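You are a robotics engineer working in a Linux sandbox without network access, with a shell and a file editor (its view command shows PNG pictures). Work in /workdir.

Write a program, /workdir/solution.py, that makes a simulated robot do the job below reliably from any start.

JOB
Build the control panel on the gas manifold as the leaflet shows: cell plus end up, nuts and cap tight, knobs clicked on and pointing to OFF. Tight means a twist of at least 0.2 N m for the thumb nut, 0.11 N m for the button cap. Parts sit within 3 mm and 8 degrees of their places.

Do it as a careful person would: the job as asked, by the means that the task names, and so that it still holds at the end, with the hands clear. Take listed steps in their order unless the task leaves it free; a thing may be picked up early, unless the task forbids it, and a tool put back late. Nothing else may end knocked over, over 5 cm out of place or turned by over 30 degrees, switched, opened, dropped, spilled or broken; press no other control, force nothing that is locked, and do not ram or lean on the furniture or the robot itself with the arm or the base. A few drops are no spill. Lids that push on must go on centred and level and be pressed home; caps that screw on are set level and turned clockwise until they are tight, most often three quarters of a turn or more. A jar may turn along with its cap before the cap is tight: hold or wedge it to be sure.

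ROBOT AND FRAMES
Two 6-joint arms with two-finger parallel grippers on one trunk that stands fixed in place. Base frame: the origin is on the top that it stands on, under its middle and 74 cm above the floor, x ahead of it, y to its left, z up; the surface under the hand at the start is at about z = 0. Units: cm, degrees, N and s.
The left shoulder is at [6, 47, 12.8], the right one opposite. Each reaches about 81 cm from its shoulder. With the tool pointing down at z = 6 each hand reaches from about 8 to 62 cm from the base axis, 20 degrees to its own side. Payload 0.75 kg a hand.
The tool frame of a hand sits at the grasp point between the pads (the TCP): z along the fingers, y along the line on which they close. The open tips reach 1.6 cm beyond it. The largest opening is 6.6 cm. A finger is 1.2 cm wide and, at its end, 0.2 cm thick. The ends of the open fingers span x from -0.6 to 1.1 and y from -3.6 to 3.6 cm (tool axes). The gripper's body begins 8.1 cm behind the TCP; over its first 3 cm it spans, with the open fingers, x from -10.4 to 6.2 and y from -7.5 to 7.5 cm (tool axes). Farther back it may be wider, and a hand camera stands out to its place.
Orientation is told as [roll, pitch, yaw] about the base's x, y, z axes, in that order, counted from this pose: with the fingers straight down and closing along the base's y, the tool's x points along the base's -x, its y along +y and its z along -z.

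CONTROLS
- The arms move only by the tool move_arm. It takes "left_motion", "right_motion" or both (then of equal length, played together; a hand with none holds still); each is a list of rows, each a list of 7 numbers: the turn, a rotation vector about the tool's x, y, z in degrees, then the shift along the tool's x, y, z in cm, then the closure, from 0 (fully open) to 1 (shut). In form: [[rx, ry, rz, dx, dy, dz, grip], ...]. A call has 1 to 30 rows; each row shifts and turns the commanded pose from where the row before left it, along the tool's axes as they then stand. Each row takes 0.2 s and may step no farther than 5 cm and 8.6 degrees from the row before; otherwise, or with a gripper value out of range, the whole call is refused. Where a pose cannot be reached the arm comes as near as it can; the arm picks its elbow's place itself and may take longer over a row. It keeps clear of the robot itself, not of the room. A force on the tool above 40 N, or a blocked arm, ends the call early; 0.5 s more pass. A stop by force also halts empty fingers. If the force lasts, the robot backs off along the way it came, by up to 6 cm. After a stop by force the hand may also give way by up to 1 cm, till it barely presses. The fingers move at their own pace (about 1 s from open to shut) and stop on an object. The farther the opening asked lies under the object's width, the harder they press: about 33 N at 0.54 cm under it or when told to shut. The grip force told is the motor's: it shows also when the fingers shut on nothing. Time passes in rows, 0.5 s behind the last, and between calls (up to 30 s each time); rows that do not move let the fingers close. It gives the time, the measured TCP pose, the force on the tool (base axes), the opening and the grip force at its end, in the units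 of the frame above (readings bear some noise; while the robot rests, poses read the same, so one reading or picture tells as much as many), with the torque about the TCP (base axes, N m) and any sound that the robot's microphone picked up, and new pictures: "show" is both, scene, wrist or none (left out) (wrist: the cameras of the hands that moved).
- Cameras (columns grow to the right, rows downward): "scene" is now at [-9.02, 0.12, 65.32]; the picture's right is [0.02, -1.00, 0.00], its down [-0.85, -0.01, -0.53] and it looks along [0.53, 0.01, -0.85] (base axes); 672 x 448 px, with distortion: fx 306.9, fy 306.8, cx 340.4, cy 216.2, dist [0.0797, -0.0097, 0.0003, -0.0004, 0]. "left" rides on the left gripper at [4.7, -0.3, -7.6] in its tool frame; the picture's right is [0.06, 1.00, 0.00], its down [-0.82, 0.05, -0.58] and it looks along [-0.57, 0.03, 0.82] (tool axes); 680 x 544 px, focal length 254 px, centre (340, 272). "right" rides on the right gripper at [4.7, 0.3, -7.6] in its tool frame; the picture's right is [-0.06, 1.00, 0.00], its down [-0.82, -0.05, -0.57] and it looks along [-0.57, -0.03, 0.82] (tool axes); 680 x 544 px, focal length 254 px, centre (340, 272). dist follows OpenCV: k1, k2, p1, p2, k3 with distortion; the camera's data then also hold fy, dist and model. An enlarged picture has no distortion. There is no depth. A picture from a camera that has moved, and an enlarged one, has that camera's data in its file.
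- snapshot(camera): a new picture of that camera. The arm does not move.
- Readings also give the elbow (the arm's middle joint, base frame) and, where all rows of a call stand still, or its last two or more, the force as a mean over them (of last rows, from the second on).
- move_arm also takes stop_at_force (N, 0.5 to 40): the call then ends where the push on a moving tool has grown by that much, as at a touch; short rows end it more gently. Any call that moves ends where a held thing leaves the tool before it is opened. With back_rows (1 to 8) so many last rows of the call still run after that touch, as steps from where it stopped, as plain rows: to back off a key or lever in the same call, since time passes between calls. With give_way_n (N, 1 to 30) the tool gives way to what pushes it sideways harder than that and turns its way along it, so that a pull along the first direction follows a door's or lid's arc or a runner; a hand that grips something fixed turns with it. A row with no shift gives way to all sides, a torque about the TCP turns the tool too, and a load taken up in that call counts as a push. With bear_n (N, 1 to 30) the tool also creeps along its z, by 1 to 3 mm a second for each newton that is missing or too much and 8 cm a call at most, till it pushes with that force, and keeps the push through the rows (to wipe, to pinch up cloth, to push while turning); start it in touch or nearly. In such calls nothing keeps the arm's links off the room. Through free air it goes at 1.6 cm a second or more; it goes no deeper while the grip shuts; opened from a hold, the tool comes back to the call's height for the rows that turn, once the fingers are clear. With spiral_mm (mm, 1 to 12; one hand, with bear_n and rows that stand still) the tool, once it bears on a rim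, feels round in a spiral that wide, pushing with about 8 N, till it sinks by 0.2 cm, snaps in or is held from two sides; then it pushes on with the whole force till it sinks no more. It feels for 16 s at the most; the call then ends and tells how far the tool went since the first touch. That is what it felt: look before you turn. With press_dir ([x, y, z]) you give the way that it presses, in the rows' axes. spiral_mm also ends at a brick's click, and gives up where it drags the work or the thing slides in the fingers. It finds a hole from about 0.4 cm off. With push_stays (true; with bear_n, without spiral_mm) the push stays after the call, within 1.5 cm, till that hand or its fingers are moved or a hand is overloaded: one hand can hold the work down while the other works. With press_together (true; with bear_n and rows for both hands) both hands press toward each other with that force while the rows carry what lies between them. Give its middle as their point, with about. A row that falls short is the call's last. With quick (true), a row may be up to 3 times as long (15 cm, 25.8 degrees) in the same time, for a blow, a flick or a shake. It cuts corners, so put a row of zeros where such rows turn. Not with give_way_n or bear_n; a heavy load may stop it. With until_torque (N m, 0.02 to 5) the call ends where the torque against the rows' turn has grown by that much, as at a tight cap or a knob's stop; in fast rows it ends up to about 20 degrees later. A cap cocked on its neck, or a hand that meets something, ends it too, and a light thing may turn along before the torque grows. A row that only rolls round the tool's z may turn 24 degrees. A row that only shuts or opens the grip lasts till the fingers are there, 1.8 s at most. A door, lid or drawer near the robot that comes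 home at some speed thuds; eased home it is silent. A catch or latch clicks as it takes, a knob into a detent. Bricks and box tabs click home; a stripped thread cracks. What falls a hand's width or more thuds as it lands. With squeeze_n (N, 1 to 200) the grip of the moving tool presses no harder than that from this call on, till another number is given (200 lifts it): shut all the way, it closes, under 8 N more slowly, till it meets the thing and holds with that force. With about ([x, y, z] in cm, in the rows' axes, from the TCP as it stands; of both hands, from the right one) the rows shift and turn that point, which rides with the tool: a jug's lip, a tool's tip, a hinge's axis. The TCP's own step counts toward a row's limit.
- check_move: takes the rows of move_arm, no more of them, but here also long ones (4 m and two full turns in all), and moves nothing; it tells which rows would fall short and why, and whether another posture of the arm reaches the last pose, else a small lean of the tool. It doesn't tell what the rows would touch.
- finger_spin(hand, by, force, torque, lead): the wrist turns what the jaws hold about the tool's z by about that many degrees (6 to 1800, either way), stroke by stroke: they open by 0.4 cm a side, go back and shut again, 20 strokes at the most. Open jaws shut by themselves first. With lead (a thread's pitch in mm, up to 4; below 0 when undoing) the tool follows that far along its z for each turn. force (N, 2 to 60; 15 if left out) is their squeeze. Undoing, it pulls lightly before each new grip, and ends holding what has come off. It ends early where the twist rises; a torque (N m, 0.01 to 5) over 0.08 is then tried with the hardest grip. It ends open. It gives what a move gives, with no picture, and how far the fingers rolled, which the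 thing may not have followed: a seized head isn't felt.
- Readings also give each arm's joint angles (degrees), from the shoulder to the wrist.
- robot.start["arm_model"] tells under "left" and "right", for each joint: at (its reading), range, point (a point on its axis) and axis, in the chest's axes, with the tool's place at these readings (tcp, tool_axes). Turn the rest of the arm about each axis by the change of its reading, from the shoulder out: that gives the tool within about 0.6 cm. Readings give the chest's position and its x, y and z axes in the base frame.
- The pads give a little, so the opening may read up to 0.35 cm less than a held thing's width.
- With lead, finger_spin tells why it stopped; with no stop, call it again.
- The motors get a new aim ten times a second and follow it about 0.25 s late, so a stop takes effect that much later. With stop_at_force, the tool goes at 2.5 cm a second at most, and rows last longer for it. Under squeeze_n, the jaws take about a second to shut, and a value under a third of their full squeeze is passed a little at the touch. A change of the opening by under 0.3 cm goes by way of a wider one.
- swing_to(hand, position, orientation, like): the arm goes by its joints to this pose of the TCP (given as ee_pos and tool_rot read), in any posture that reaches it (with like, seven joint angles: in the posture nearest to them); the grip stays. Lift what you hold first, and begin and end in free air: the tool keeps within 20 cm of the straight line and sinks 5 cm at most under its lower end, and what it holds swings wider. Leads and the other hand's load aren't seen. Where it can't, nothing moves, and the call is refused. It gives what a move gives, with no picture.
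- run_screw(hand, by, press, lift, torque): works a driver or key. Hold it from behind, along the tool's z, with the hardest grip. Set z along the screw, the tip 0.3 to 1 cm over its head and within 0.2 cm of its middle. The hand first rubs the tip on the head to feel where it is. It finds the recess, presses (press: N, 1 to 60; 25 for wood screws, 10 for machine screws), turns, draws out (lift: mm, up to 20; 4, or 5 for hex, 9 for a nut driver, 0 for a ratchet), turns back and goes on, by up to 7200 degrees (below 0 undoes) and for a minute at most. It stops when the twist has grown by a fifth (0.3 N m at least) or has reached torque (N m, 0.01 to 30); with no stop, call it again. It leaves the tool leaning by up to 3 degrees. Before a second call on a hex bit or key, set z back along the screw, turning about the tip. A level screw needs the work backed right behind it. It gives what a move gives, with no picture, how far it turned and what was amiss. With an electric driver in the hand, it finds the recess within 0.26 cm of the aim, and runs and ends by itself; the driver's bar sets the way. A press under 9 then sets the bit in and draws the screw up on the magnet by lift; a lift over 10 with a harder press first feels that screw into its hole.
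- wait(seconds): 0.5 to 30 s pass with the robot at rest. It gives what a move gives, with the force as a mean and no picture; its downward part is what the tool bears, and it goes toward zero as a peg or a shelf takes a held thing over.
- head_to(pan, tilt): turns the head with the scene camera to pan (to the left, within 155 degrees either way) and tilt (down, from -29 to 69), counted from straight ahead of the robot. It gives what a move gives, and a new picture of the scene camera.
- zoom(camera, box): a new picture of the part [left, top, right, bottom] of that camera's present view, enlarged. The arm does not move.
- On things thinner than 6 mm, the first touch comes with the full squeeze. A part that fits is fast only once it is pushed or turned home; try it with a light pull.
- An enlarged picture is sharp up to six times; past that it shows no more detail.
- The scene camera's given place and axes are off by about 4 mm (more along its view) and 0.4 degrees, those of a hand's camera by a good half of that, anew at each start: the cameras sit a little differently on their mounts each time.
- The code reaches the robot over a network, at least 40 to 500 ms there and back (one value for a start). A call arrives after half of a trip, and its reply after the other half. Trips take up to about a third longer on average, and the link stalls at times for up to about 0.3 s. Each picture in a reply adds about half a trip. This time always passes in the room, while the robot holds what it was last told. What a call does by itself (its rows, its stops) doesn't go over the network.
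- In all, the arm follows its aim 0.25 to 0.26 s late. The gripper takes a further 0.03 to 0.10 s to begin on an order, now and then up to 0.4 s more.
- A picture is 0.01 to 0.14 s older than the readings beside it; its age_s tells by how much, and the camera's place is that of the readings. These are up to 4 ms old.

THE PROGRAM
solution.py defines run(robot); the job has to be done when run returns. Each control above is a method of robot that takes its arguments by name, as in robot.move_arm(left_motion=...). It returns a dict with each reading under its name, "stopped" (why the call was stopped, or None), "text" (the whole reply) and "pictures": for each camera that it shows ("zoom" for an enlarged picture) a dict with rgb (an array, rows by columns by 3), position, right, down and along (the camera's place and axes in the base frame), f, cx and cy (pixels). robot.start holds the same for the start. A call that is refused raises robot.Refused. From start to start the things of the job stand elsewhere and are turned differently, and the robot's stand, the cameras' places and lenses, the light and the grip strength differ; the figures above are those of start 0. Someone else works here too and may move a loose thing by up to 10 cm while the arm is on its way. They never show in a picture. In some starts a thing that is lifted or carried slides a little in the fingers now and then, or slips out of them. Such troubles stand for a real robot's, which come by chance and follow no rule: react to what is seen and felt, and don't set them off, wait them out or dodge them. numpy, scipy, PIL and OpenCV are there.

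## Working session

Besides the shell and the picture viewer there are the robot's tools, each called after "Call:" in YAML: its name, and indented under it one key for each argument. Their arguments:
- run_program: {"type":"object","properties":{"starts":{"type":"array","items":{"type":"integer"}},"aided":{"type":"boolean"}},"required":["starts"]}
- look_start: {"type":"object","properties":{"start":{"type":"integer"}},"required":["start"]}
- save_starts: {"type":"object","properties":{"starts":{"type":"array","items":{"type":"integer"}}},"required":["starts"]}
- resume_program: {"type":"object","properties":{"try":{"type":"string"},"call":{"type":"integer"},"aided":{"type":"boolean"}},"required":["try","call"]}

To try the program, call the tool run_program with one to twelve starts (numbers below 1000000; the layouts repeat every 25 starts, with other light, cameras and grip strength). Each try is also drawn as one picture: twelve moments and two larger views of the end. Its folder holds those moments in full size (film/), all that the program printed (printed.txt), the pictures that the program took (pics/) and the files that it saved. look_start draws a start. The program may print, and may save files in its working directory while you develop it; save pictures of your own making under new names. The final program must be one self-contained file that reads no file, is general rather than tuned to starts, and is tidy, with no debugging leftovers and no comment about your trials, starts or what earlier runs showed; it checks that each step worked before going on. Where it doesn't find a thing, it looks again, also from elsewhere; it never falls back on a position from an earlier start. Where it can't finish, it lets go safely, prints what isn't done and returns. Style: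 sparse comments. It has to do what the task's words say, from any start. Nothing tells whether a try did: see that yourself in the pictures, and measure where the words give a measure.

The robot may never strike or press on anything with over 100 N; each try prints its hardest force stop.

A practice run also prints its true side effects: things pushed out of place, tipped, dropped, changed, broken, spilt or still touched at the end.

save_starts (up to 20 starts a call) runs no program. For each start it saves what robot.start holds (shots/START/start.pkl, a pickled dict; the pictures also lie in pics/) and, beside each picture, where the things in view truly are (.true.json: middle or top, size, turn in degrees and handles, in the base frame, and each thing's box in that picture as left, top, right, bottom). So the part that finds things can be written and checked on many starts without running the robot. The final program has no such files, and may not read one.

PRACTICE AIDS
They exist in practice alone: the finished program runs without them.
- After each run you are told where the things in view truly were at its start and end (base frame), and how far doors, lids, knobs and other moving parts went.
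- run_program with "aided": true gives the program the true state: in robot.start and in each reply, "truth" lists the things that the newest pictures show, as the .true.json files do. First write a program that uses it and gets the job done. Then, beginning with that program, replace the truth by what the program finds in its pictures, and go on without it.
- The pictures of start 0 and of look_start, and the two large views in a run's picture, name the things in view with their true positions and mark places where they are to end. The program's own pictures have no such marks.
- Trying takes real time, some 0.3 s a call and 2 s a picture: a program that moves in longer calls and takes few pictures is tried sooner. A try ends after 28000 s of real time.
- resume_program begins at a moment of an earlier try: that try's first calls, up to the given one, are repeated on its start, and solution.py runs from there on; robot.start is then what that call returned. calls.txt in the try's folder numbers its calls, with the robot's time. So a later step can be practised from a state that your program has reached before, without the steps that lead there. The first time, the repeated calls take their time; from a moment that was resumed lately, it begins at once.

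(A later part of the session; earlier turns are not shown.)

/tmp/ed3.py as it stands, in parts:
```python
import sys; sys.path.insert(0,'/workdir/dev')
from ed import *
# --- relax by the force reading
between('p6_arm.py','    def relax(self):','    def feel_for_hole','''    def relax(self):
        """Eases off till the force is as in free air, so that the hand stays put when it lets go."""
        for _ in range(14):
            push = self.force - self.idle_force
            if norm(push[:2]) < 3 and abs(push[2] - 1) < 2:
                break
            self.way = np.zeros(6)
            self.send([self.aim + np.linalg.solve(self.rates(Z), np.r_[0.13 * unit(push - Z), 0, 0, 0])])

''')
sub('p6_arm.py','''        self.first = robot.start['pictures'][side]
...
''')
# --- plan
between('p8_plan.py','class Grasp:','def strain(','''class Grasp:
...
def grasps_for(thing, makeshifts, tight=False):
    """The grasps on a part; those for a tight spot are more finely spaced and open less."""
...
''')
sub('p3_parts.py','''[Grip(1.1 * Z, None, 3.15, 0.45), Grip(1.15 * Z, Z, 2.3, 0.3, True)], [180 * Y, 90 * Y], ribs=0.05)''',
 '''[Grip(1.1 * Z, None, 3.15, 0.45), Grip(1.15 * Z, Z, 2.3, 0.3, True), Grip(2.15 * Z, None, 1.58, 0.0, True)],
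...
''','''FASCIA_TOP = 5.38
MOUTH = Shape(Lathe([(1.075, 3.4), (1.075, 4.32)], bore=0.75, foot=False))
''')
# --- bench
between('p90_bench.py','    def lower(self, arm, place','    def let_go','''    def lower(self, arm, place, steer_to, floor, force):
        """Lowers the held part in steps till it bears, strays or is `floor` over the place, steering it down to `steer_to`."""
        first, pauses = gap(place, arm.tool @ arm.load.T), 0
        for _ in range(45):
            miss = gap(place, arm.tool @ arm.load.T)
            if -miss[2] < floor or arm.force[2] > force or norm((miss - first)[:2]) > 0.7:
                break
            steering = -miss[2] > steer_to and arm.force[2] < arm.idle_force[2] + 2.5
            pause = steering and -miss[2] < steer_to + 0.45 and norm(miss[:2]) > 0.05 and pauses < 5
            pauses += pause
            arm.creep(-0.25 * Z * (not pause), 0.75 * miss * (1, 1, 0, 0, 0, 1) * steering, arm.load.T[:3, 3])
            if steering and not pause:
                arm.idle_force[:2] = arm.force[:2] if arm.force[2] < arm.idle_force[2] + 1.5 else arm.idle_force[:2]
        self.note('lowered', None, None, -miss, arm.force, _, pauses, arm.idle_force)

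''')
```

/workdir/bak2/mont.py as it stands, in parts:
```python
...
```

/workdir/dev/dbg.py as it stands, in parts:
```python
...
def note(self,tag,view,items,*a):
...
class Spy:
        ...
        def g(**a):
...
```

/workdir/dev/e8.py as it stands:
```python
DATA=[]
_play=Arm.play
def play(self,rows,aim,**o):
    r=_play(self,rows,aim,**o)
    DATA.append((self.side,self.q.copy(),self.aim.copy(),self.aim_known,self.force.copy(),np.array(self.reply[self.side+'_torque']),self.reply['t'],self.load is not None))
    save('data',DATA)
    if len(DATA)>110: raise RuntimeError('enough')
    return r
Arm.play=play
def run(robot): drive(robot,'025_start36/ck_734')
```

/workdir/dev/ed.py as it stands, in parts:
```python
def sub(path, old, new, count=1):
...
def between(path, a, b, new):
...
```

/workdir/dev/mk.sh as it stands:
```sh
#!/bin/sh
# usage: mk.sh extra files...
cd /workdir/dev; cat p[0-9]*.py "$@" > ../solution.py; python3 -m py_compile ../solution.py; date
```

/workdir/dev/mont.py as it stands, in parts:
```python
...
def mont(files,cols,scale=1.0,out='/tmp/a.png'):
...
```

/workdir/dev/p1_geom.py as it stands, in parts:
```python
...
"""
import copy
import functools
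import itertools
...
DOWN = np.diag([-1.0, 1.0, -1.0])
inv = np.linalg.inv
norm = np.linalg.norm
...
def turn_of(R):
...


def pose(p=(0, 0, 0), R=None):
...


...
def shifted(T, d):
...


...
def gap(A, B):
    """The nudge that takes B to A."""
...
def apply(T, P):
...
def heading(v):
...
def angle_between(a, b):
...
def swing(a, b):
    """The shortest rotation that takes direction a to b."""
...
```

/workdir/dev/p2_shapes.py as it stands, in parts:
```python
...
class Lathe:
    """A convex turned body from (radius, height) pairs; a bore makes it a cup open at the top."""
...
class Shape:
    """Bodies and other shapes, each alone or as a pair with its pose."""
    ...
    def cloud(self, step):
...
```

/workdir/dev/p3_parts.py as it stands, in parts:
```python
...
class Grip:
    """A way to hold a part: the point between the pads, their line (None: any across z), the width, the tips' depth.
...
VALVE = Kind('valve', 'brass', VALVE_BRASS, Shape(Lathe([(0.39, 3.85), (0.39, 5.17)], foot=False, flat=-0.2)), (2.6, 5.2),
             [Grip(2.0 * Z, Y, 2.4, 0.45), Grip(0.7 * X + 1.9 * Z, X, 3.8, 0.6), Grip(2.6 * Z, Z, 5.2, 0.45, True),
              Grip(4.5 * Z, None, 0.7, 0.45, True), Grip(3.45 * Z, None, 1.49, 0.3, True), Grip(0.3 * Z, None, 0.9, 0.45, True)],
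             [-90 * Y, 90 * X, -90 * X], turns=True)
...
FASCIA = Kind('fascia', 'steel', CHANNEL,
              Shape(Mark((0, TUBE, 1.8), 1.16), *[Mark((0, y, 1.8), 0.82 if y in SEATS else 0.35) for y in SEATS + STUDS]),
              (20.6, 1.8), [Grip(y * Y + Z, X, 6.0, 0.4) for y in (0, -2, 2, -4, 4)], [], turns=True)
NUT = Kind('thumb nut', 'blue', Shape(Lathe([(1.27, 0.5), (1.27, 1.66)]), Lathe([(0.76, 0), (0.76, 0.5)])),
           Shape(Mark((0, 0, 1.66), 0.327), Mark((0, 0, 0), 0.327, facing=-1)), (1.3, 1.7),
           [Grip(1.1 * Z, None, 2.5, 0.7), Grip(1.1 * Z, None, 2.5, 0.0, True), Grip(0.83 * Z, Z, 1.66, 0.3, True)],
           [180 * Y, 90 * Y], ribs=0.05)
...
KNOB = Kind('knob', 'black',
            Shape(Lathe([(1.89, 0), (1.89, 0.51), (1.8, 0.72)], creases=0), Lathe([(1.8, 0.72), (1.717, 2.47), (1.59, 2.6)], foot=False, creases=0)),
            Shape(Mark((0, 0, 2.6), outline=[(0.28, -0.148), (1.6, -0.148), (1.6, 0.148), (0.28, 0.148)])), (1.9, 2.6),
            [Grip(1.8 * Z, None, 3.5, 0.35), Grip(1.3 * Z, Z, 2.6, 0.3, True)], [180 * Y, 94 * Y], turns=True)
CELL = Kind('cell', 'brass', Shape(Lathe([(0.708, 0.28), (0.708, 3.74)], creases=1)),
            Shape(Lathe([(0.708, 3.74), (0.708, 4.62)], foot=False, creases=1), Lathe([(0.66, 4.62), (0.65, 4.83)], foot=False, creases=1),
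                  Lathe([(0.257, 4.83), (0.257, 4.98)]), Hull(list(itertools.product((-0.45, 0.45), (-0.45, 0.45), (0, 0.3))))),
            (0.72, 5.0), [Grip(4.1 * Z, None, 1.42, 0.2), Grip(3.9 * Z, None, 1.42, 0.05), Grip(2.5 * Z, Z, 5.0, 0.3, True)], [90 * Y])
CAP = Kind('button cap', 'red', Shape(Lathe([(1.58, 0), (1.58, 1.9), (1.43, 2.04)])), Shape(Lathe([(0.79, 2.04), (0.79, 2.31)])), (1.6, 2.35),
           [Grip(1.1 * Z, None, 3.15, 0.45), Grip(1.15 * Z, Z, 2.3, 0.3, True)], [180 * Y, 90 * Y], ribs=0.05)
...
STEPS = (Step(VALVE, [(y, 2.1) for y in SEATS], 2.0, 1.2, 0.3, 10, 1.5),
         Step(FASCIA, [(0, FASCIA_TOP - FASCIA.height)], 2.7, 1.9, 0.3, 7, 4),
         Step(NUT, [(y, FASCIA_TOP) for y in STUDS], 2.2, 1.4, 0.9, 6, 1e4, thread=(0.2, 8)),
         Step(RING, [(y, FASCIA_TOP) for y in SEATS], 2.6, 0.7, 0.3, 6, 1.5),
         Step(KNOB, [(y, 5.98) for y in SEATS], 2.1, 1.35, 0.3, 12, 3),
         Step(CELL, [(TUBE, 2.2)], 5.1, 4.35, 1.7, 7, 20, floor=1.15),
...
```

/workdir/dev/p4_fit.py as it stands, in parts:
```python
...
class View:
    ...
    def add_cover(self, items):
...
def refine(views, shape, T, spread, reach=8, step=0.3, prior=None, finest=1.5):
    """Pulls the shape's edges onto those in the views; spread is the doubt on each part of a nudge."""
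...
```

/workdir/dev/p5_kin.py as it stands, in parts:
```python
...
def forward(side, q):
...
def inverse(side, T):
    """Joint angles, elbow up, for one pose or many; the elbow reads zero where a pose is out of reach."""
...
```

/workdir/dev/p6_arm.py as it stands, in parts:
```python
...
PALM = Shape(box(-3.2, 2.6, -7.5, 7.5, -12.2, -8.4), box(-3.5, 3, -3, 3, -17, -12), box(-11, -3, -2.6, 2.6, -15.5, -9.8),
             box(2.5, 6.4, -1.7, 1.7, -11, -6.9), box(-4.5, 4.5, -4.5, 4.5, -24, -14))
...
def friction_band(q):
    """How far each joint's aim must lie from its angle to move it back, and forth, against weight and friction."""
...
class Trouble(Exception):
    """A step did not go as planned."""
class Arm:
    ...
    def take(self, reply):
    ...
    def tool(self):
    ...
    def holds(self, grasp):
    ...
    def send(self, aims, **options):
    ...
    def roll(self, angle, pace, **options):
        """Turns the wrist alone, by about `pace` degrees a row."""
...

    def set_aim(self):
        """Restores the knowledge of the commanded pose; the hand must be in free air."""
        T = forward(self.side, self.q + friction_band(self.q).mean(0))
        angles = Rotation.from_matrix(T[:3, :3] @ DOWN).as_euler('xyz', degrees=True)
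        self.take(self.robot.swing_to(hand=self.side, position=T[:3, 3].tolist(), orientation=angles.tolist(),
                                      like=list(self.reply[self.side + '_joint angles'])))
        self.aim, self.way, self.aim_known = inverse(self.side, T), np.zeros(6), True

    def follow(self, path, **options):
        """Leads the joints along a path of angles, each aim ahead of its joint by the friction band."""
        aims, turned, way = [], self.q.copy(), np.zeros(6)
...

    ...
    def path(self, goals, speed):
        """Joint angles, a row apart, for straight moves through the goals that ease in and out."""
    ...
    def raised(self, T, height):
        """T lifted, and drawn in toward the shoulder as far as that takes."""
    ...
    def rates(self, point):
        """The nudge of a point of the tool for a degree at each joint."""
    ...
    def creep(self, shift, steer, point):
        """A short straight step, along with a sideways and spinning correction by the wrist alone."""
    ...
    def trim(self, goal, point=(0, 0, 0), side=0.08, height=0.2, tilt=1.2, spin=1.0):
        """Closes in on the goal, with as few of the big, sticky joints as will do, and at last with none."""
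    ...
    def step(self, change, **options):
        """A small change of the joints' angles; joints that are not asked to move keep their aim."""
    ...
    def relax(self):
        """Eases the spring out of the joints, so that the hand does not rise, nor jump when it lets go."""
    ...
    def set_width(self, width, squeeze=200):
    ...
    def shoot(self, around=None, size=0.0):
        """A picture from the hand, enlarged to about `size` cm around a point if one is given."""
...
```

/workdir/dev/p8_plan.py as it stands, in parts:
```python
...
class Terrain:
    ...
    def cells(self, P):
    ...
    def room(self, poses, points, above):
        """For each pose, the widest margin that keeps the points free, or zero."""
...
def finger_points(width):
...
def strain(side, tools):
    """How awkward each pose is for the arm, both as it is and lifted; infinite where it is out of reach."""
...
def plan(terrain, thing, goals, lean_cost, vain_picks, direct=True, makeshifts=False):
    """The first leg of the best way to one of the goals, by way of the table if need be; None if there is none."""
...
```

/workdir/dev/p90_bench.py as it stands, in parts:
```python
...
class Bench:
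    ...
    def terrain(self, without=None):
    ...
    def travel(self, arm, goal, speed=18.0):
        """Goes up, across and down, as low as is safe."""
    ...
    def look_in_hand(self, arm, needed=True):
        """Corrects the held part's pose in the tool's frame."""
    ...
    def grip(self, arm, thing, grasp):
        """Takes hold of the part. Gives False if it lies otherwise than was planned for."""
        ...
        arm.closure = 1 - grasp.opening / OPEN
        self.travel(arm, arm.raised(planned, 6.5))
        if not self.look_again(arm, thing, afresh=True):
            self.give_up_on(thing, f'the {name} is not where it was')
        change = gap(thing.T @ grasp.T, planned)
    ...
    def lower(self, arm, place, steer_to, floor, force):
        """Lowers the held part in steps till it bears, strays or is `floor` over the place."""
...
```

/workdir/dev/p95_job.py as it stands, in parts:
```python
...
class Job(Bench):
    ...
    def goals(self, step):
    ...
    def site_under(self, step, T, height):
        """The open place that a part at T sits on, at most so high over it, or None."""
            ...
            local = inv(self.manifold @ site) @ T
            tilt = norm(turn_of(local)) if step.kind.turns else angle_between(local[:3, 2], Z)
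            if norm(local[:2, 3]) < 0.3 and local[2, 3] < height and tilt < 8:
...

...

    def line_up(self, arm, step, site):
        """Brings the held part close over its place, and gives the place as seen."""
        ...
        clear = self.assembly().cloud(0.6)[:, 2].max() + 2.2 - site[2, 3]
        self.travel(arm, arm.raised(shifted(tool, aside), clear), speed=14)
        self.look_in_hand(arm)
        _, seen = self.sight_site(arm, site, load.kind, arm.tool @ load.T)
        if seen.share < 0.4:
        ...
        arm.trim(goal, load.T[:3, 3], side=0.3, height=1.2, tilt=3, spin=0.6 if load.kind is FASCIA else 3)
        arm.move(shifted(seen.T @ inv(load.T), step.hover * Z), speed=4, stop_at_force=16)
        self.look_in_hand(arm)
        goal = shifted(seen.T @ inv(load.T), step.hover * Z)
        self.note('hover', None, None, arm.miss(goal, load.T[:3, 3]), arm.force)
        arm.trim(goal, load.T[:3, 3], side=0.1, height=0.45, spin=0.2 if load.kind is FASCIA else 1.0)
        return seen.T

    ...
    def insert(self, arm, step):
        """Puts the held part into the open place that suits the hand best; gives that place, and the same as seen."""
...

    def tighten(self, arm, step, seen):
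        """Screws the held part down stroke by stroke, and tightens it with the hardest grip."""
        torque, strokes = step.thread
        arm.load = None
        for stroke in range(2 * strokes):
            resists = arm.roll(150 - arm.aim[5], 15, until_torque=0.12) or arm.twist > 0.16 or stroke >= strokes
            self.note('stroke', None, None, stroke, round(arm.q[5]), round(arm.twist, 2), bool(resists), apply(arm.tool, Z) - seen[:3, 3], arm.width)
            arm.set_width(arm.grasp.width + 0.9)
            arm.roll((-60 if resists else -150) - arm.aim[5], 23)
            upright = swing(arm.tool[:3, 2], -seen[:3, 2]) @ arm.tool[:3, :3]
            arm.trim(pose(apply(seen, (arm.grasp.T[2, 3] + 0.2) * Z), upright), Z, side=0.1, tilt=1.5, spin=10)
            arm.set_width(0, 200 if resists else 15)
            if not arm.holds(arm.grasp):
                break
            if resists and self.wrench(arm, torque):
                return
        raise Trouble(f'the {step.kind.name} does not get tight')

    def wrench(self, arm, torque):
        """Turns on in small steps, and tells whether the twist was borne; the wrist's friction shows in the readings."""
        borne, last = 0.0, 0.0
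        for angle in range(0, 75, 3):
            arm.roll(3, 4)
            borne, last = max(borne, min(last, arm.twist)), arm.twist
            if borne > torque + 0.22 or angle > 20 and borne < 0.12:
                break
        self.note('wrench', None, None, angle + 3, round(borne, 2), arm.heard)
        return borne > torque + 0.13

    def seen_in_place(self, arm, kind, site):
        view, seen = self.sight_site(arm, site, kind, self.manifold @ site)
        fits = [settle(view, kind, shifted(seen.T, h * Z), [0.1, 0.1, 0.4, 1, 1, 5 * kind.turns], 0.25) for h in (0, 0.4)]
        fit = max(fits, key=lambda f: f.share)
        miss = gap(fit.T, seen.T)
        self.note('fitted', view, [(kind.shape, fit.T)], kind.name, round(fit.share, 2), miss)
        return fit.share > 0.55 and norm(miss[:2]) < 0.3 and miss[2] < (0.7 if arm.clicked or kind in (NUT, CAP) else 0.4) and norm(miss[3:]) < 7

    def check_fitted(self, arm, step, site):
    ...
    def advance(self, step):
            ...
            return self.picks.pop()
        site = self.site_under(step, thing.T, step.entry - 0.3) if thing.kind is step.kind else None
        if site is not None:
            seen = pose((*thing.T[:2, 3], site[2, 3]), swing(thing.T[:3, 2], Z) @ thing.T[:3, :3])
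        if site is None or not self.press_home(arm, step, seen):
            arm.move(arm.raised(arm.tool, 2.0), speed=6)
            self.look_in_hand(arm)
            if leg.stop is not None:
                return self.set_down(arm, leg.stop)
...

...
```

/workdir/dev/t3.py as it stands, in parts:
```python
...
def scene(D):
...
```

```bash
cd /workdir/dev; python3 - <<'EOF'
s=open('/tmp/ed3.py').read()
i=s.index("# --- relax by"); j=s.index("# --- plan"); k=s.index("# --- bench")
open('/tmp/ed3b.py','w').write(s[:i]+s[j:k])
EOF
python3 /tmp/ed3b.py
cat > /tmp/ed4.py <<'EOF'
import sys; sys.path.insert(0,'/workdir/dev')
from ed import *
between('p6_arm.py','    def relax(self):','    def feel_for_hole','''    def relax(self):
        """Eases off till hardly any force is left, so that the hand stays put when it lets go."""
        for _ in range(10):
            excess = self.force - np.clip(self.force, (-3, -3, -np.inf), (3, 3, 2))
            if norm(excess) < 1.5:
                break
            self.way = np.zeros(6)
            self.send([self.aim + np.linalg.solve(self.rates(Z), np.r_[np.clip(excess / 40, -0.15, 0.15), 0, 0, 0])])

''')
between('p6_arm.py','    def set_aim(self):','    def follow','''    def set_aim(self):
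        """Renews the knowledge of the commanded pose, which drifts; the hand must be in free air."""
        T = forward(self.side, self.q + friction_band(self.q).mean(0))
        angles = Rotation.from_matrix(T[:3, :3] @ DOWN).as_euler('xyz', degrees=True)
        with contextlib.suppress(self.robot.Refused):
            self.take(self.robot.swing_to(hand=self.side, position=T[:3, 3].tolist(), orientation=angles.tolist(),
                                          like=list(self.reply[self.side + '_joint angles'])))
            self.aim, self.way, self.aim_known = inverse(self.side, T), np.zeros(6), True

''')
sub('p1_geom.py','import copy\n','import contextlib\nimport copy\n')
between('p90_bench.py','    def lower(self, arm, place','    def let_go','''    def lower(self, arm, place, steer_to, floor, force):
        """Lowers the held part in steps till it bears, strays or is `floor` over the place, steering it down to `steer_to`."""
        first, pauses = gap(place, arm.tool @ arm.load.T), 0
        for _ in range(45):
            miss = gap(place, arm.tool @ arm.load.T)
            if -miss[2] < floor or arm.force[2] > force or norm((miss - first)[:2]) > 0.7:
                break
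            steering = -miss[2] > steer_to and arm.force[2] < 3.3
            pause = steering and -miss[2] < steer_to + 0.45 and norm(miss[:2]) > 0.05 and pauses < 5
            pauses += pause
            arm.creep(-0.25 * Z * (not pause), 0.75 * miss * (1, 1, 0, 0, 0, 1) * steering, arm.load.T[:3, 3])
            self.note('   step', None, None, gap(arm.tool @ arm.load.T, place), arm.force, pause)
        self.note('lowered', None, None, -miss, arm.force, _, pauses)

''')
sub('p90_bench.py','''        self.travel(arm, arm.raised(planned, 6.5))
''','''        self.travel(arm, arm.raised(planned, 6.5))
        arm.set_aim()
''')
sub('p95_job.py','''        self.travel(arm, arm.raised(shifted(tool, aside), clear), speed=14)
''','''        self.travel(arm, arm.raised(shifted(tool, aside), clear), speed=14)
        arm.set_aim()
''')
sub('p95_job.py','''speed=4, stop_at_force=16)
        self.look_in_hand(arm)
''','''speed=4, stop_at_force=16)
        if load.kind is CELL:
            seen = self.sight_mouth(arm, seen.T)
        else:
            self.look_in_hand(arm)
''')
sub('p95_job.py','''    def line_up(self''','''    def sight_mouth(self, arm, place):
        """Fits the cell's place anew from the tube's mouth, right under the held cell."""
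        view = arm.shoot(apply(place, MOUTH_HEIGHT * Z), 6.5)
        view.add_cover([(CELL.shape, arm.tool @ arm.load.T)])
        fit = refine([view], MOUTH, place, [0.2, 0.2, 0.001, 0.01, 0.01, 0.01], 10, 0.05)
        self.note('mouth', view, [(MOUTH, fit.T), (CELL.shape, arm.tool @ arm.load.T)], round(fit.share, 2), gap(fit.T, place))
        return fit

    def line_up(self''')
sub('p3_parts.py','''MOUTH = Shape(Lathe([(1.075, 3.4), (1.075, 4.32)], bore=0.75, foot=False))
''','''MOUTH_HEIGHT = 4.32
MOUTH = Shape(Lathe([(1.075, 3.4), (1.075, MOUTH_HEIGHT)], bore=0.75, foot=False))
''')
sub('p95_job.py','''norm(turn_of(local)) if step.kind.turns else''','''norm(turn_of(local)) if step.kind in (VALVE, FASCIA) else''')
between('p95_job.py','    def tighten(self','    def seen_in_place','''    def tighten(self, arm, step, seen):
        """Screws the held part down stroke by stroke, and tightens it with the hardest grip."""
        (torque, strokes), borne = step.thread, np.inf
        load, arm.load = arm.load, None
        for stroke in range(2 * strokes):
            resists = arm.roll(150 - arm.aim[5], 15, until_torque=0.12 if stroke else 0.25) or arm.twist > 0.16 or stroke >= strokes
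            self.note('stroke', None, None, stroke, round(arm.q[5]), round(arm.twist, 2), bool(resists), apply(arm.tool, Z) - seen[:3, 3], arm.width)
            arm.set_width(arm.grasp.width + 0.9)
            arm.roll((-60 if resists else -150) - arm.aim[5], 23)
            upright = swing(arm.tool[:3, 2], -seen[:3, 2]) @ arm.tool[:3, :3]
            arm.trim(pose(apply(seen, (arm.grasp.T[2, 3] + 0.2) * Z), upright), Z, side=0.1, tilt=1.5, spin=10)
            arm.set_width(0, 200 if resists else 15)
            if not arm.holds(arm.grasp):
                break
            if resists and (borne := self.wrench(arm, torque)) > torque + 0.13:
                return
        if borne < 0.12 and arm.holds(arm.grasp):
            arm.load = load
            raise Trouble(f'the {step.kind.name} has missed its thread')
        raise Trouble(f'the {step.kind.name} does not get tight')

    def wrench(self, arm, torque):
        """Turns on in small steps, and gives the twist that was borne; the wrist's friction shows in it."""
        borne, last = 0.0, 0.0
        for angle in range(0, 75, 3):
            arm.roll(3, 4)
            borne, last = max(borne, min(last, arm.twist)), arm.twist
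            if borne > torque + 0.22 or angle > 20 and borne < 0.12:
                break
        self.note('wrench', None, None, angle + 3, round(borne, 2), arm.heard)
        return borne

''')
sub('p95_job.py','''        return fit.share > 0.55 and norm(miss[:2]) < 0.3 and miss[2] < (0.7 if arm.clicked or kind in (NUT, CAP) else 0.4) and norm(miss[3:]) < 7
''','''        down = miss[2] < (0.7 if arm.clicked or kind in (NUT, CAP) else 0.4)
        square = norm(miss[3:]) < 7 and not (kind is KNOB and abs(miss[5]) > 3.3 + 0.7 * self.tries)
        return fit.share > 0.55 and norm(miss[:2]) < 0.3 and down and square
''')
sub('p95_job.py','''        site = self.site_under(step, thing.T, step.entry - 0.3) if thing.kind is step.kind else None
        if site is not None:
            seen = pose((*thing.T[:2, 3], site[2, 3]), swing(thing.T[:3, 2], Z) @ thing.T[:3, :3])
''','''        site = self.site_under(step, thing.T, step.entry - 0.3) if thing.kind is step.kind else None
        if site is not None:
            seen = pose((*thing.T[:2, 3], site[2, 3]), swing(thing.T[:3, 2], Z) @ thing.T[:3, :3])
            if step.kind is KNOB:
                seen[:3, :3] = self.manifold[:3, :3]
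                arm.trim(seen @ inv(arm.load.T), arm.load.T[:3, 3], side=0.3, height=9, tilt=9)
''')
EOF
python3 /tmp/ed4.py; head -12 p1_geom.py; cat t19.py; cat t27.py; cat t9.py | head -20
```

```text
"""Builds the burner panel: valves, fascia, thumb nuts, dial rings, knobs, cell and button cap.

Lengths are in cm, angles in degrees, poses are 4 x 4 matrices.
"""
import contextlib
import copy
import functools
import itertools
import re

import cv2
import numpy as np
from t9 import *
import re
run='025_start29'; cks=sorted(int(re.findall(r'ck_(\d+)',f)[0]) for f in glob.glob(f'../runs/{run}/ck_*')); B=load(run+'/ck_%d'%cks[-1])
th=[t for t in B.loose if t.kind is CAP][0]; print(th.T[:3,3],th.studied,[ (T[:2,3],round(heading(T[:,0]))) for s,T in B.furniture],B.manifold[:2,3])
t=time.time(); leg=plan(B.terrain(th),th,B.goals(STEPS[-1]),1e4,[]); print(time.time()-t)
if leg:
    T=th.T@leg.grasp.T; print(leg.cost,leg.hand,leg.grasp.width,leg.stop,angle_between(T[:3,2],-Z),heading(T[:3,2]),heading(T[:3,0]),inverse('right',T))
th.T=shifted(th.T,-th.floor*Z); terrain=B.terrain(th); G=grasps_for(th,True)
tools=th.T@np.array([g.T for g in G]); lean=np.degrees(np.arccos(-tools[:,2,2]))
for i,g in enumerate(G):
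    if lean[i]<70 and abs(tools[i,2,1])<.6:
        s=strain('right',tools[i][None])[0]
        q=inverse('right',tools[i])
        if (q>LOWER).all() and (q<UPPER).all():
            a,b=terrain.room(tools[i][None],finger_points(g.opening),.15),terrain.room(tools[i][None],PALM.cloud(2.),.5)
            if a[0]>0 or b[0]>0: print(g.width,'lean %.0f toward %.0f'%(lean[i],heading(tools[i,:3,2])),'cam',round(heading(tools[i,:3,0])),q.round(),s.round(1),a,b)
print('---')
for i,g in enumerate(G):
    if 30<lean[i]<50 and abs(heading(tools[i,:3,2])-3)<12 and g.width>3:
        P=apply(tools[i],finger_points(g.opening)); H=terrain.maps[0][terrain.cells(P)]; bad=P[:,2]-.15<H
        print(round(lean[i]),round(heading(tools[i,:3,2])),round(heading(tools[i,:3,0])),bad.sum(),P[bad][:3].round(1).tolist(),H[bad][:3],'low',P[:,2].min().round(2))
from t9 import *
import re
for run,kind in(('025_start29',CAP),('023_start16',VALVE)):
    cks=sorted(int(re.findall(r'ck_(\d+)',f)[0]) for f in glob.glob(f'../runs/{run}/ck_*')); B=load(run+'/ck_%d'%cks[-1])
    th=[t for t in B.loose if t.kind is kind][0]; th.T=shifted(th.T,-th.floor*Z); terrain=B.terrain(th)
    for extra in (1.3,0.9,0.6):
        found=[]
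        for grip in kind.grips:
            lines = turn(np.outer(np.arange(0, 360, 5), Z)) @ Y if grip.axis is None else (grip.axis, -grip.axis)
            for y in lines:
                for z in turn(np.outer(np.arange(0, 360, 3.75), y)) @ (X if grip.axis is Z else -Z):
                    x = np.cross(y, z); g=Grasp(pose(grip.centre - (1.6 - grip.depth) * z , np.c_[x, y, z]), grip.width, True); g.opening=g.width+extra; found.append(g)
        t=time.time(); c=grasp_costs(terrain,th.T,found,.5)[1]; ok=np.argsort(c)[:min(4,np.isfinite(c).sum())]
        print(run,extra,len(found),np.isfinite(c).sum(),'%.1fs'%(time.time()-t),[(found[i].width,round(angle_between((th.T@found[i].T)[:3,2],-Z)),round(heading((th.T@found[i].T)[:3,2])),round(heading((th.T@found[i].T)[:3,0])),round(float(c[i]),1)) for i in ok])
from devlib import *
exec(open('dbg.py').read().replace("open('log.txt','w')","sys.stdout").replace('KEEP=True','KEEP=False'))
class Fake:
    Refused=Exception
    def __init__(s,start): s.start=start
def load(src):
    c=pickle.load(open('/workdir/runs/'+src+'.pkl','rb')); B=begin(Fake(c['start']),Job,src)
    for a,d in zip(B.arms,c['arms']): a.q=d['q']; a.width=d['width']
    return B
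if __name__=='__main__':
    B=load('018_start11/ck_105'); arm=B.arms[1]; print(arm.tool[:3,3],arm.q)
    th=[t for t in B.loose if t.kind is VALVE and abs(t.middle[1]+10.6)<1][0]; step=STEPS[0]
    leg=plan(B.terrain(th),th,B.manifold@np.array(B.open_places(step)),1.5,lambda s:np.zeros(s))
    goal=arm.raised(th.T@leg.grasp.T,6.5); print(goal,arm.joints_for(goal),arm.joints_for(th.T@leg.grasp.T))
    for h in(0,2,4,8): T=arm.raised(goal,h); print(h,arm.joints_for(T),B.terrain().room(T[None],finger_points(3.7),1),B.terrain().room(T[None],PALM.cloud(2.),1.5))
```

```bash
cd /workdir/dev; cat > t27.py <<'EOF'
from t9 import *
import re
for run,kind in(('025_start29',CAP),('023_start16',VALVE)):
    cks=sorted(int(re.findall(r'ck_(\d+)',f)[0]) for f in glob.glob(f'../runs/{run}/ck_*')); B=load(run+'/ck_%d'%cks[-1]); print(cks[-12:])
    th=[t for t in B.loose if t.kind is kind][0]; step=[s for s in STEPS if s.kind is kind][0]
    t=time.time(); leg=plan(B.terrain(th),th,B.goals(step),step.lean_cost,[]); print('%.1fs'%(time.time()-t),th.middle)
    if leg:
        T=th.T@leg.grasp.T; print(leg.cost,leg.hand,leg.grasp.width,leg.grasp.opening,leg.stop is not None and leg.stop[:3,3],'lean',angle_between(T[:3,2],-Z),heading(T[:3,2]),heading(T[:3,0]),inverse('right',T))
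EOF
python3 t27.py; grep -n "^ck\|PLAN\|TROUBLE" ../runs/025_start29/log.txt | tail -24 | cut -c1-150
```

```text
[734, 781, 828, 874, 890, 898, 903, 908, 913, 918, 923, 928]
2.1s [ 64.62 -29.03   0.75]
11.845963747856887 1 1.58 2.38 [21.9 -0.1  0. ] lean 42.28469193911203 5.309607890976063 -174.42802714244456 [ 20.64  46.06  76.98 -33.71  18.69  43.56]
[225, 261, 271, 277, 283, 289, 295, 301, 307, 313, 319, 325]
2.7s [ 67.37 -23.19   2.46]
10.62542840960071 1 0.7 1.5 [18.1  1.1  0. ] lean 41.956252171364234 13.392264446142212 -166.55809594319777 [ 23.31  52.25  60.   -14.7   26.98  20.53]
280:ck 734
281:1180.8     PLAN knob left [48.37 11.26  1.3 ] 1.0 -> None cost 0.8 width 3.5 lean 8
297:ck 781
298:1246.7     PLAN knob left [53.32 43.33  1.3 ] 1.0 -> None cost 2.3 width 3.5 lean 23
314:ck 828
315:1315.9     PLAN cell right [ 55.28 -43.19   2.5 ] 1.0 -> None cost 0.1 width 1.42 lean 0
330:ck 874
331:1373.0     TROUBLE the button cap cannot be taken as it seems to lie
337:ck 890
338:1399.3     TROUBLE no button cap can be taken
341:ck 898
342:1409.9     TROUBLE no button cap can be taken
345:ck 903
346:1409.9     TROUBLE no button cap can be taken
349:ck 908
350:1409.9     TROUBLE no button cap can be taken
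353:ck 913
354:1409.9     TROUBLE no button cap can be taken
357:ck 918
358:1409.9     TROUBLE no button cap can be taken
361:ck 923
362:1409.9     TROUBLE no button cap can be taken
365:ck 928
366:1409.9     TROUBLE no button cap can be taken
```

```bash
cd /workdir/dev; echo "def run(robot): drive(robot,'025_start29/ck_890')" > e8.py; ./mk.sh dbg.py e8.py
```

```text
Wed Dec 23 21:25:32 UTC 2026
```

Call:
resume_program:
  try: "025_start29"
  call: 890

```text
start 29: the program ran to its end; ended at 1478 s after 67 calls; force stops 0; side effects: none; picture: runs/027_start29/film.png
truly, at the start (base frame, cm): panel fascia middle [18.3, 2.9, 0.9], turned -73.0 degrees; gas valve middle [45.7, -37.0, 2.6], turned 91.0 degrees; dial ring middle [11.0, 29.0, 0.6], turned 61.0 degrees; gas valve middle [18.6, -31.8, 2.6], turned -140.0 degrees; dial ring middle [22.7, 44.6, 0.6], turned 9.0 degrees; gas valve middle [51.8, -35.8, 2.6], turned -1.0 degrees; dial ring middle [44.1, 25.8, 0.6], turned -89.0 degrees; gas valve middle [30.2, -41.8, 2.6], turned 170.0 degrees; dial ring middle [41.2, 47.3, 0.6], turned 171.0 degrees; igniter cell middle [55.6, -43.2, 2.5], turned 88.0 degrees; valve knob middle [47.1, 17.9, 1.3], turned -38.0 degrees; valve knob middle [31.4, 25.7, 1.3], turned -72.0 degrees; valve knob middle [53.2, 43.0, 1.3], turned 115.0 degrees; valve knob middle [48.5, 11.1, 1.3], turned -2.0 degrees; thumb nut middle [48.8, -15.2, 0.9], turned 153.0 degrees; thumb nut middle [48.8, -4.1, 0.9], turned 177.0 degrees
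truly, at the end (base frame, cm): panel fascia middle [40.1, -0.2, 4.5], turned -90.0 degrees; dial ring middle [40.2, 13.5, 6.0], turned 90.0 degrees; dial ring middle [40.2, 6.6, 6.0], turned 9.0 degrees; dial ring middle [40.2, -6.9, 6.0], turned -29.0 degrees; dial ring middle [40.1, -0.1, 6.0], turned 110.0 degrees; igniter cell middle [40.2, -13.5, 4.7], turned 114.0 degrees; valve knob middle [40.3, 6.7, 7.3], turned -88.0 degrees; valve knob middle [40.2, 13.6, 7.3], turned -90.0 degrees; valve knob middle [40.2, -6.9, 7.3], turned -89.0 degrees; valve knob middle [40.2, -0.1, 7.3], turned -93.0 degrees; thumb nut middle [40.2, -18.9, 6.3], turned -117.0 degrees; thumb nut middle [40.2, 18.5, 6.3], turned -45.0 degrees; button cap middle [65.1, -28.8, 1.2], turned 82.0 degrees
Setback: the grip missed the button cap.
Setback: no button cap can be taken.
Setback: no button cap can be taken.
Setback: no button cap can be taken.
Setback: no button cap can be taken.
Setback: no button cap can be taken.
Setback: no button cap can be taken.
Setback: no button cap can be taken.
Setback: no button cap can be taken.
Not fitted: 1 x button cap.
```

```bash
cd /workdir/dev; cut -c1-170 ../runs/027_start29/log.txt | head -24; python3 -c "
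from mont import mont
from PIL import Image
import numpy as np,glob
fs=sorted(glob.glob('../runs/027_start29/n*.jpg'))[:6]
mont([np.array(Image.open(f)) for f in fs],3,0.75)"
```

```text
ck 890
1399.4     PLAN button cap right [ 64.62 -29.03   0.75] 1.0 -> (array([21.9, -0.1,  0. ]), np.float64(1.0)) cost 11.8 width 1.58 lean 42
1406.7 #001 look button cap 1.81 [-0.11  0.04  0.06 -0.   -0.   -0.54]
1410.5 #002 look button cap 1.84 [-0.06  0.05  0.    0.    0.    0.13]
1419.5     grip [ 0.22 -0.07  0.34] 0.0 20.3 [ 0.2  0.3 11.4]
1419.5     TROUBLE the grip missed the button cap
   LOOSE []
1427.9 #003 scene
1444.6 #004 locate button cap 1.8 [ 64.94 -28.83   0.78] [ 0.01 -0.02  1.  ] -0.43
1444.6 #005 locate button cap 1.8 [ 64.94 -28.83   0.78] [ 0.01 -0.02  1.  ] -0.43
1444.6 #006 locate button cap 1.8 [ 64.94 -28.83   0.78] [ 0.01 -0.02  1.  ] -0.43
ck 918
1444.6     TROUBLE no button cap can be taken
   LOOSE [('cap', 65, -29, 1.8)]
1455.1 #007 scene
ck 926
1455.1     TROUBLE no button cap can be taken
   LOOSE [('cap', 65, -29, 1.8)]
1455.1 #008 scene
ck 931
1455.1     TROUBLE no button cap can be taken
   LOOSE [('cap', 65, -29, 1.8)]
1455.1 #009 scene
ck 936
```

View /tmp/a.png

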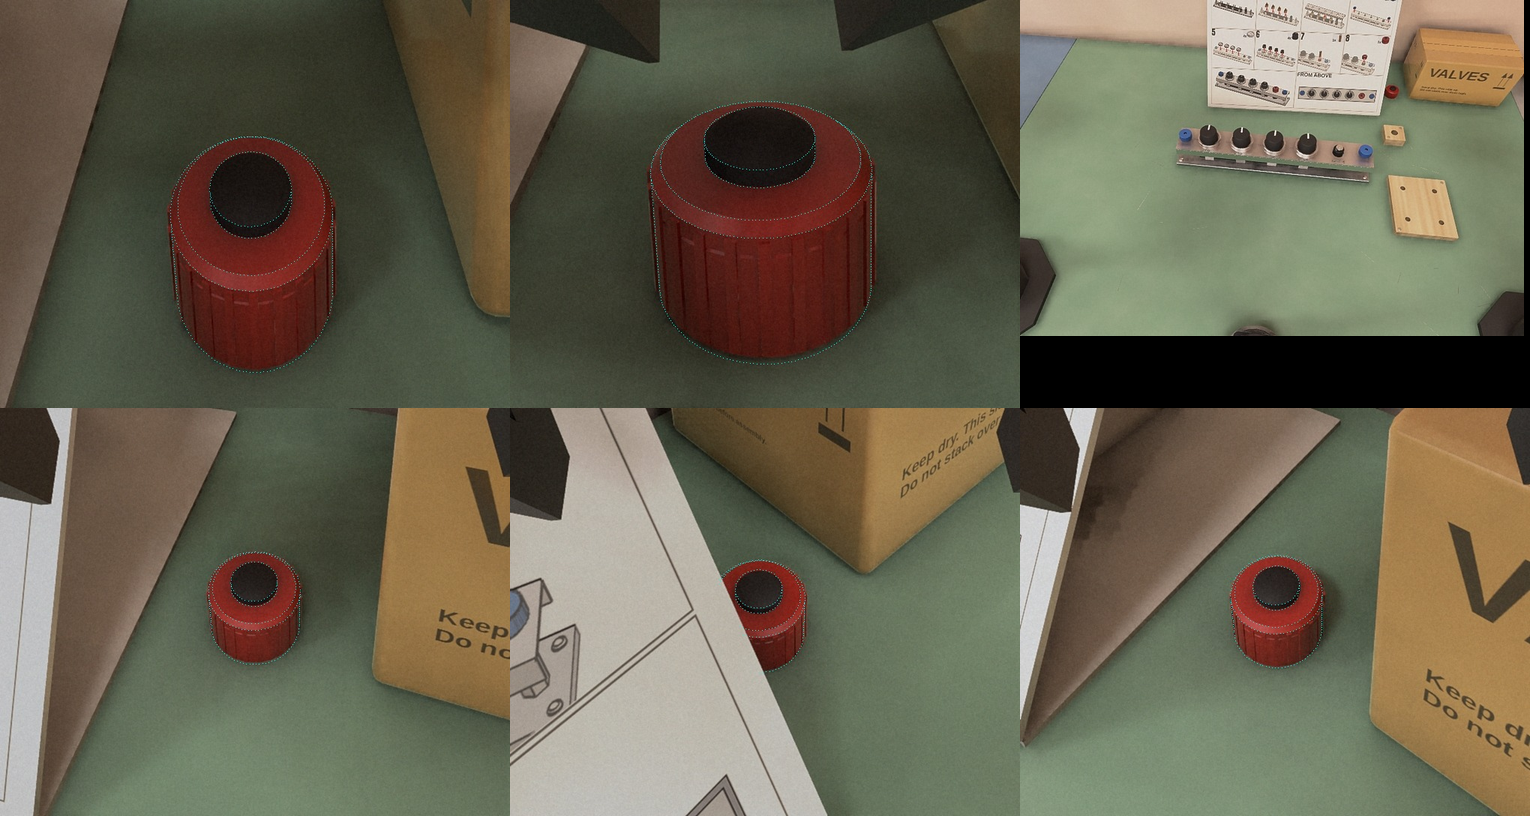

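```bash
cd /workdir/dev; cat > t19.py <<'EOF'
from t9 import *
import re
B=load('027_start29/ck_918')
th=[t for t in B.loose if t.kind is CAP][0]; print(th.T[:3,3],[ (T[:2,3],round(heading(T[:,0]))) for s,T in B.furniture],B.manifold[:2,3])
c=pickle.load(open('../runs/027_start29/ck_918.pkl','rb')); print({k:v['range'] for k,v in (c['start']['arm_model']['right'].items() if isinstance(c['start']['arm_model']['right'],dict) else []) if isinstance(v,dict) and 'range' in v} or str(c['start']['arm_model']['right'])[:900])
th.T=shifted(th.T,-th.floor*Z); terrain=B.terrain(th); G=[g for g in grasps_for(th,True,True) if g.width>3]
tools=th.T@np.array([g.T for g in G]); lean=np.degrees(np.arccos(-tools[:,2,2]))
q=inverse('right',tools); ok=(lean<80)&(q[:,2]>10)&(np.abs(q[:,3])<100)&(q[:,1]<79)
rows=[]
for i in np.flatnonzero(ok):
    P=apply(tools[i],finger_points(G[i].opening)); H=terrain.height[terrain.cells(P)]; bf=(P[:,2]<H)
    Q=apply(tools[i],PALM.cloud(2.)); bp=Q[:,2]<terrain.height[terrain.cells(Q)]
    rows.append((bf.sum()+bp.sum(),i,bf.sum(),bp.sum(),P[bf][:2].round(1).tolist(),Q[bp][:2].round(1).tolist()))
rows.sort(key=lambda r:r[0])
for n,i,a,b,p,qq in rows[:30]:
    print('lean %.0f to %.0f cam %.0f'%(lean[i],heading(tools[i,:3,2]),heading(tools[i,:3,0])),q[i].round(),a,b,p,qq,terrain.room(tools[i][None],finger_points(G[i].opening),.15),terrain.room(tools[i][None],PALM.cloud(2.),.5),strain('right',tools[i][None]))
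EOF
python3 t19.py; python3 - <<'EOF'
import json,glob
for f in glob.glob('/workdir/shots/4/*.true.json')+glob.glob('/workdir/shots/4/pics/*scene*.true.json'):
    d=json.load(open(f)); 
    for t in (d if isinstance(d,list) else d.get('things',d)):
        if any(k in str(t) for k in('carton','leaflet','cap')): print(str(t)[:260])
EOF
```

```text
[ 64.96 -28.81  -0.39] [(array([56.12, -4.02]), 2), (array([ 63.72, -43.95]), -1), (array([ 31.54, -30.4 ]), 0), (array([ 49.88, -27.33]), 2)] [40.09  0.04]
{'at': [50.0, 6.36, 0.0, 79.81, -0.04, 94.4, 49.9], 'range': [[-175.0, 175.0], [-104.0, 70.0], [0.0, 0.0], [2.0, 178.0], [-175.0, 175.0], [-105.0, 126.0], [-175.0, 175.0]], 'point': [[6.0, -47.0, -4.8], [6.0, -47.0, 0.0], [6.0, -47.0, 0.0], [11.94, -39.92, 29.16], [24.77, -24.64, 30.49], [31.18, -16.99, 31.16], [31.12, -17.08, 20.69]], 'axis': [[0.0, 0.0, 1.0], [-0.766, 0.6428, 0.0], [0.0, 0.0, 0.0], [-0.766, 0.6428, 0.0], [0.6414, 0.7643, 0.0668], [-0.766, 0.6429, -0.0007], [-0.0059, -0.0081, -1.0]], 'slides': [False, False, False, False, False, False, False], 'tcp': [31.07, -17.15, 11.19], 'tool_axes': [[-1.0, -0.0009, 0.0051], [-0.0009, 1.0, -0.0081], [-0.0051, -0.0081, -1.0]]}
lean 46 to 14 cam 13 [  18.   47.   80.  -22.    8. -154.] 3 0 [[64.0, -32.9, 3.9], [64.2, -33.2, 5.1]] [] [0.] [0.2] [inf]
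lean 50 to 14 cam -167 [ 18.  47.  82. -74.   3.  78.] 4 0 [[64.4, -32.8, 4.4], [63.9, -32.9, 3.8]] [] [0.] [1.4] [inf]
lean 50 to 9 cam -172 [ 20.  47.  82. -78.   9.  86.] 5 0 [[61.9, -25.2, 4.5], [62.0, -24.9, 6.4]] [] [0.] [1.4] [inf]
lean 46 to 14 cam -167 [ 18.  47.  80. -22.   8.  26.] 5 0 [[64.1, -32.9, 3.9], [64.3, -33.2, 5.3]] [] [0.] [1.4] [inf]
lean 42 to 14 cam 13 [  18.   48.   76.  -11.   14. -165.] 6 0 [[64.2, -32.9, 4.0], [63.8, -33.3, 4.6]] [] [0.] [0.4] [inf]
lean 42 to 19 cam 18 [ 17.  47.  76.   7.  14. 172.] 6 0 [[64.0, -33.1, 3.5], [64.6, -32.9, 4.0]] [] [0.] [0.4] [inf]
lean 46 to 19 cam 18 [ 17.  47.  80.  13.   7. 166.] 6 0 [[63.9, -33.1, 3.3], [64.4, -33.0, 3.9]] [] [0.] [0.8] [inf]
lean 42 to 14 cam -167 [ 18.  48.  76. -11.  14.  15.] 6 0 [[64.3, -32.9, 4.0], [64.6, -33.1, 5.4]] [] [0.] [0.8] [inf]
lean 50 to 19 cam -162 [ 17.  47.  82.  66.   2. -67.] 6 0 [[63.8, -32.8, 2.2], [64.7, -32.9, 4.4]] [] [0.] [1.4] [inf]
lean 46 to 19 cam -162 [ 17.  47.  80.  13.   7. -14.] 6 0 [[64.4, -33.0, 3.9], [63.9, -33.1, 3.4]] [] [0.] [0.8] [inf]
lean 50 to 14 cam 13 [  18.   47.   82.  -74.    3. -102.] 3 4 [[63.9, -33.0, 3.8], [64.4, -32.8, 4.4]] [[49.3, -29.9, -0.2], [49.7, -31.6, -0.2]] [0.] [0.] [inf]
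lean 39 to 9 cam 8 [  19.   49.   72.  -17.   22. -155.] 8 0 [[64.4, -33.1, 5.3], [60.1, -25.2, 4.4]] [] [0.] [1.4] [inf]
lean 42 to 9 cam 8 [  20.   48.   76.  -26.   16. -146.] 7 1 [[64.1, -33.1, 5.2], [59.9, -25.2, 4.1]] [[49.2, -28.6, 1.8]] [0.] [0.] [inf]
lean 50 to 19 cam 18 [ 17.  47.  82.  66.   2. 113.] 4 4 [[64.2, -33.0, 3.8], [64.7, -32.9, 4.4]] [[49.4, -31.3, -0.2], [50.0, -32.9, -0.2]] [0.] [0.] [inf]
lean 46 to 9 cam -172 [ 20.  47.  79. -44.  11.  52.] 8 0 [[64.0, -33.1, 5.3], [62.1, -25.2, 4.7]] [] [0.] [1.4] [inf]
lean 42 to 9 cam -172 [ 20.  48.  76. -26.  16.  34.] 8 0 [[64.2, -33.1, 5.4], [62.7, -24.8, 6.6]] [] [0.] [1.4] [inf]
lean 42 to 19 cam -162 [17. 47. 76.  7. 14. -8.] 8 0 [[64.6, -32.9, 4.1], [64.1, -33.1, 3.5]] [] [0.] [0.2] [inf]
lean 46 to 9 cam 8 [  20.   47.   79.  -44.   11. -128.] 6 3 [[62.0, -25.2, 4.6], [63.8, -33.2, 5.1]] [[47.9, -28.8, 2.1], [49.2, -28.5, 0.8]] [0.] [0.] [inf]
lean 50 to 9 cam 8 [ 20.  47.  82. -78.   9. -94.] 3 6 [[60.3, -25.1, 4.4], [61.0, -25.0, 5.3]] [[47.8, -28.8, 1.0], [49.3, -28.5, -0.2]] [0.] [0.] [inf]
lean 39 to 19 cam 18 [ 17.  48.  73.   4.  20. 175.] 9 0 [[64.2, -33.0, 3.6], [64.8, -32.9, 4.1]] [] [0.] [0.] [inf]
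lean 50 to 24 cam -157 [ 15.  47.  82.  80.   7. -85.] 9 0 [[64.2, -32.9, 2.2], [65.1, -32.9, 4.4]] [] [0.] [0.4] [inf]
lean 39 to 14 cam 13 [  18.   48.   73.   -7.   20. -170.] 10 0 [[63.8, -33.0, 3.6], [64.4, -32.8, 4.1]] [] [0.] [0.8] [inf]
lean 46 to 24 cam 23 [ 15.  47.  79.  40.  10. 135.] 10 0 [[63.9, -33.0, 1.9], [64.3, -32.8, 2.4]] [] [0.] [0.4] [inf]
lean 35 to 14 cam 13 [  18.   49.   69.   -5.   27. -172.] 11 0 [[64.0, -32.9, 3.8], [64.3, -33.2, 4.9]] [] [0.] [0.2] [inf]
lean 35 to 19 cam 18 [ 17.  49.  69.   3.  27. 176.] 10 1 [[64.3, -33.0, 3.8], [64.0, -33.5, 4.4]] [[64.2, -37.1, 10.4]] [0.] [0.] [inf]
lean 35 to 9 cam 8 [  19.   50.   69.  -12.   28. -160.] 12 0 [[62.0, -25.2, 4.4], [63.9, -33.1, 4.9]] [] [0.] [0.8] [inf]
lean 42 to 24 cam 23 [ 15.  48.  76.  23.  15. 152.] 12 0 [[63.9, -33.0, 2.1], [64.4, -32.8, 2.5]] [] [0.] [0.] [inf]
lean 50 to 4 cam -177 [ 22.  48.  81. -77.  14.  89.] 12 0 [[62.8, -24.9, 5.2], [62.2, -24.9, 4.5]] [] [0.] [1.4] [inf]
lean 39 to 9 cam -172 [ 19.  49.  72. -17.  22.  25.] 12 0 [[63.3, -25.0, 5.5], [64.5, -33.1, 5.4]] [] [0.] [0.8] [0.53]
lean 39 to 14 cam -167 [18. 48. 73. -7. 20. 10.] 12 0 [[64.5, -32.8, 4.1], [63.9, -33.0, 3.7]] [] [0.] [0.4] [0.64]
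```

```bash
cd /workdir/dev; cat > t19.py <<'EOF'
from t9 import *
B=load('027_start29/ck_918')
th=[t for t in B.loose if t.kind is CAP][0]
th.T=shifted(th.T,-th.floor*Z); terrain=B.terrain(th)
dist=ndimage.distance_transform_edt(terrain.height>3)*.2
for grip in (Grip(1.1*Z,None,3.15,.45,True),Grip(1.55*Z,None,3.15,0.,True),Grip(1.55*Z,None,3.15,-.2,True)):
  CAP.grips=[grip]
  for spare in (.8,.5):
    G=grasps_for(th,True,True)
    tools=th.T@np.array([g.T for g in G]); lean=np.degrees(np.arccos(-tools[:,2,2]))
    ok=(lean<58)&np.isfinite(strain('right',tools)); rows=[]
    for i in np.flatnonzero(ok):
        P=apply(tools[i],finger_points(3.15+spare)); H=terrain.height[terrain.cells(P)]; bf=(P[:,2]<H)
        rows.append((dist[terrain.cells(P[bf])].max(initial=0),bf.sum(),i,terrain.room(tools[i][None],PALM.cloud(2.),.5)[0]))
    rows=sorted(r for r in rows if r[3]>0)
    print(grip.depth,spare,[('%.1f'%d,int(n),round(lean[i]),round(heading(tools[i,:3,2])),round(heading(tools[i,:3,0])),float(p)) for d,n,i,p in rows[:4]])
EOF
python3 t19.py; python3 - <<'EOF'
import json,glob
for f in glob.glob('/workdir/start0/pics/*scene*.json')+glob.glob('/workdir/shots/0/*/*scene.true.json')+glob.glob('/workdir/shots/0/*scene.true.json'):
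    d=json.load(open(f)); print(f,[str(t)[:150] for t in d if 'carton' in str(t) or 'box' in str(t.get('name','') if isinstance(t,dict) else '')])
EOF
```

```text
0.45 0.8 [('0.6', 12, 39, 9, -172, 0.8), ('0.8', 12, 39, 14, -167, 0.4), ('0.8', 14, 39, 4, 3, 1.4), ('0.8', 14, 42, 4, -177, 1.4)]
0.45 0.5 [('0.6', 8, 39, 9, -172, 0.8), ('0.6', 13, 35, 4, 3, 0.8), ('0.6', 13, 39, 4, -177, 0.8), ('0.8', 9, 39, 14, -167, 0.4)]
0.0 0.8 [('0.6', 9, 39, 9, -172, 1.4), ('0.6', 9, 35, 9, -172, 0.4), ('0.8', 6, 39, 14, -167, 0.4), ('0.8', 10, 39, 4, 3, 1.4)]
0.0 0.5 [('0.4', 6, 39, 9, -172, 1.4), ('0.6', 5, 39, 14, -167, 0.4), ('0.6', 7, 39, 4, 3, 1.4), ('0.6', 7, 42, 4, -177, 1.4)]
-0.2 0.8 [('0.6', 4, 39, 14, -167, 0.8), ('0.6', 7, 39, 9, -172, 1.4), ('0.6', 9, 35, 9, -172, 0.8), ('0.6', 10, 42, 4, -177, 1.4)]
-0.2 0.5 [('0.4', 5, 39, 9, -172, 1.4), ('0.6', 3, 39, 14, -167, 0.8), ('0.6', 7, 39, 4, 3, 1.4), ('0.6', 7, 42, 4, -177, 1.4)]
/workdir/start0/pics/000_scene.json []
/workdir/shots/0/pics/000_scene.true.json []
```

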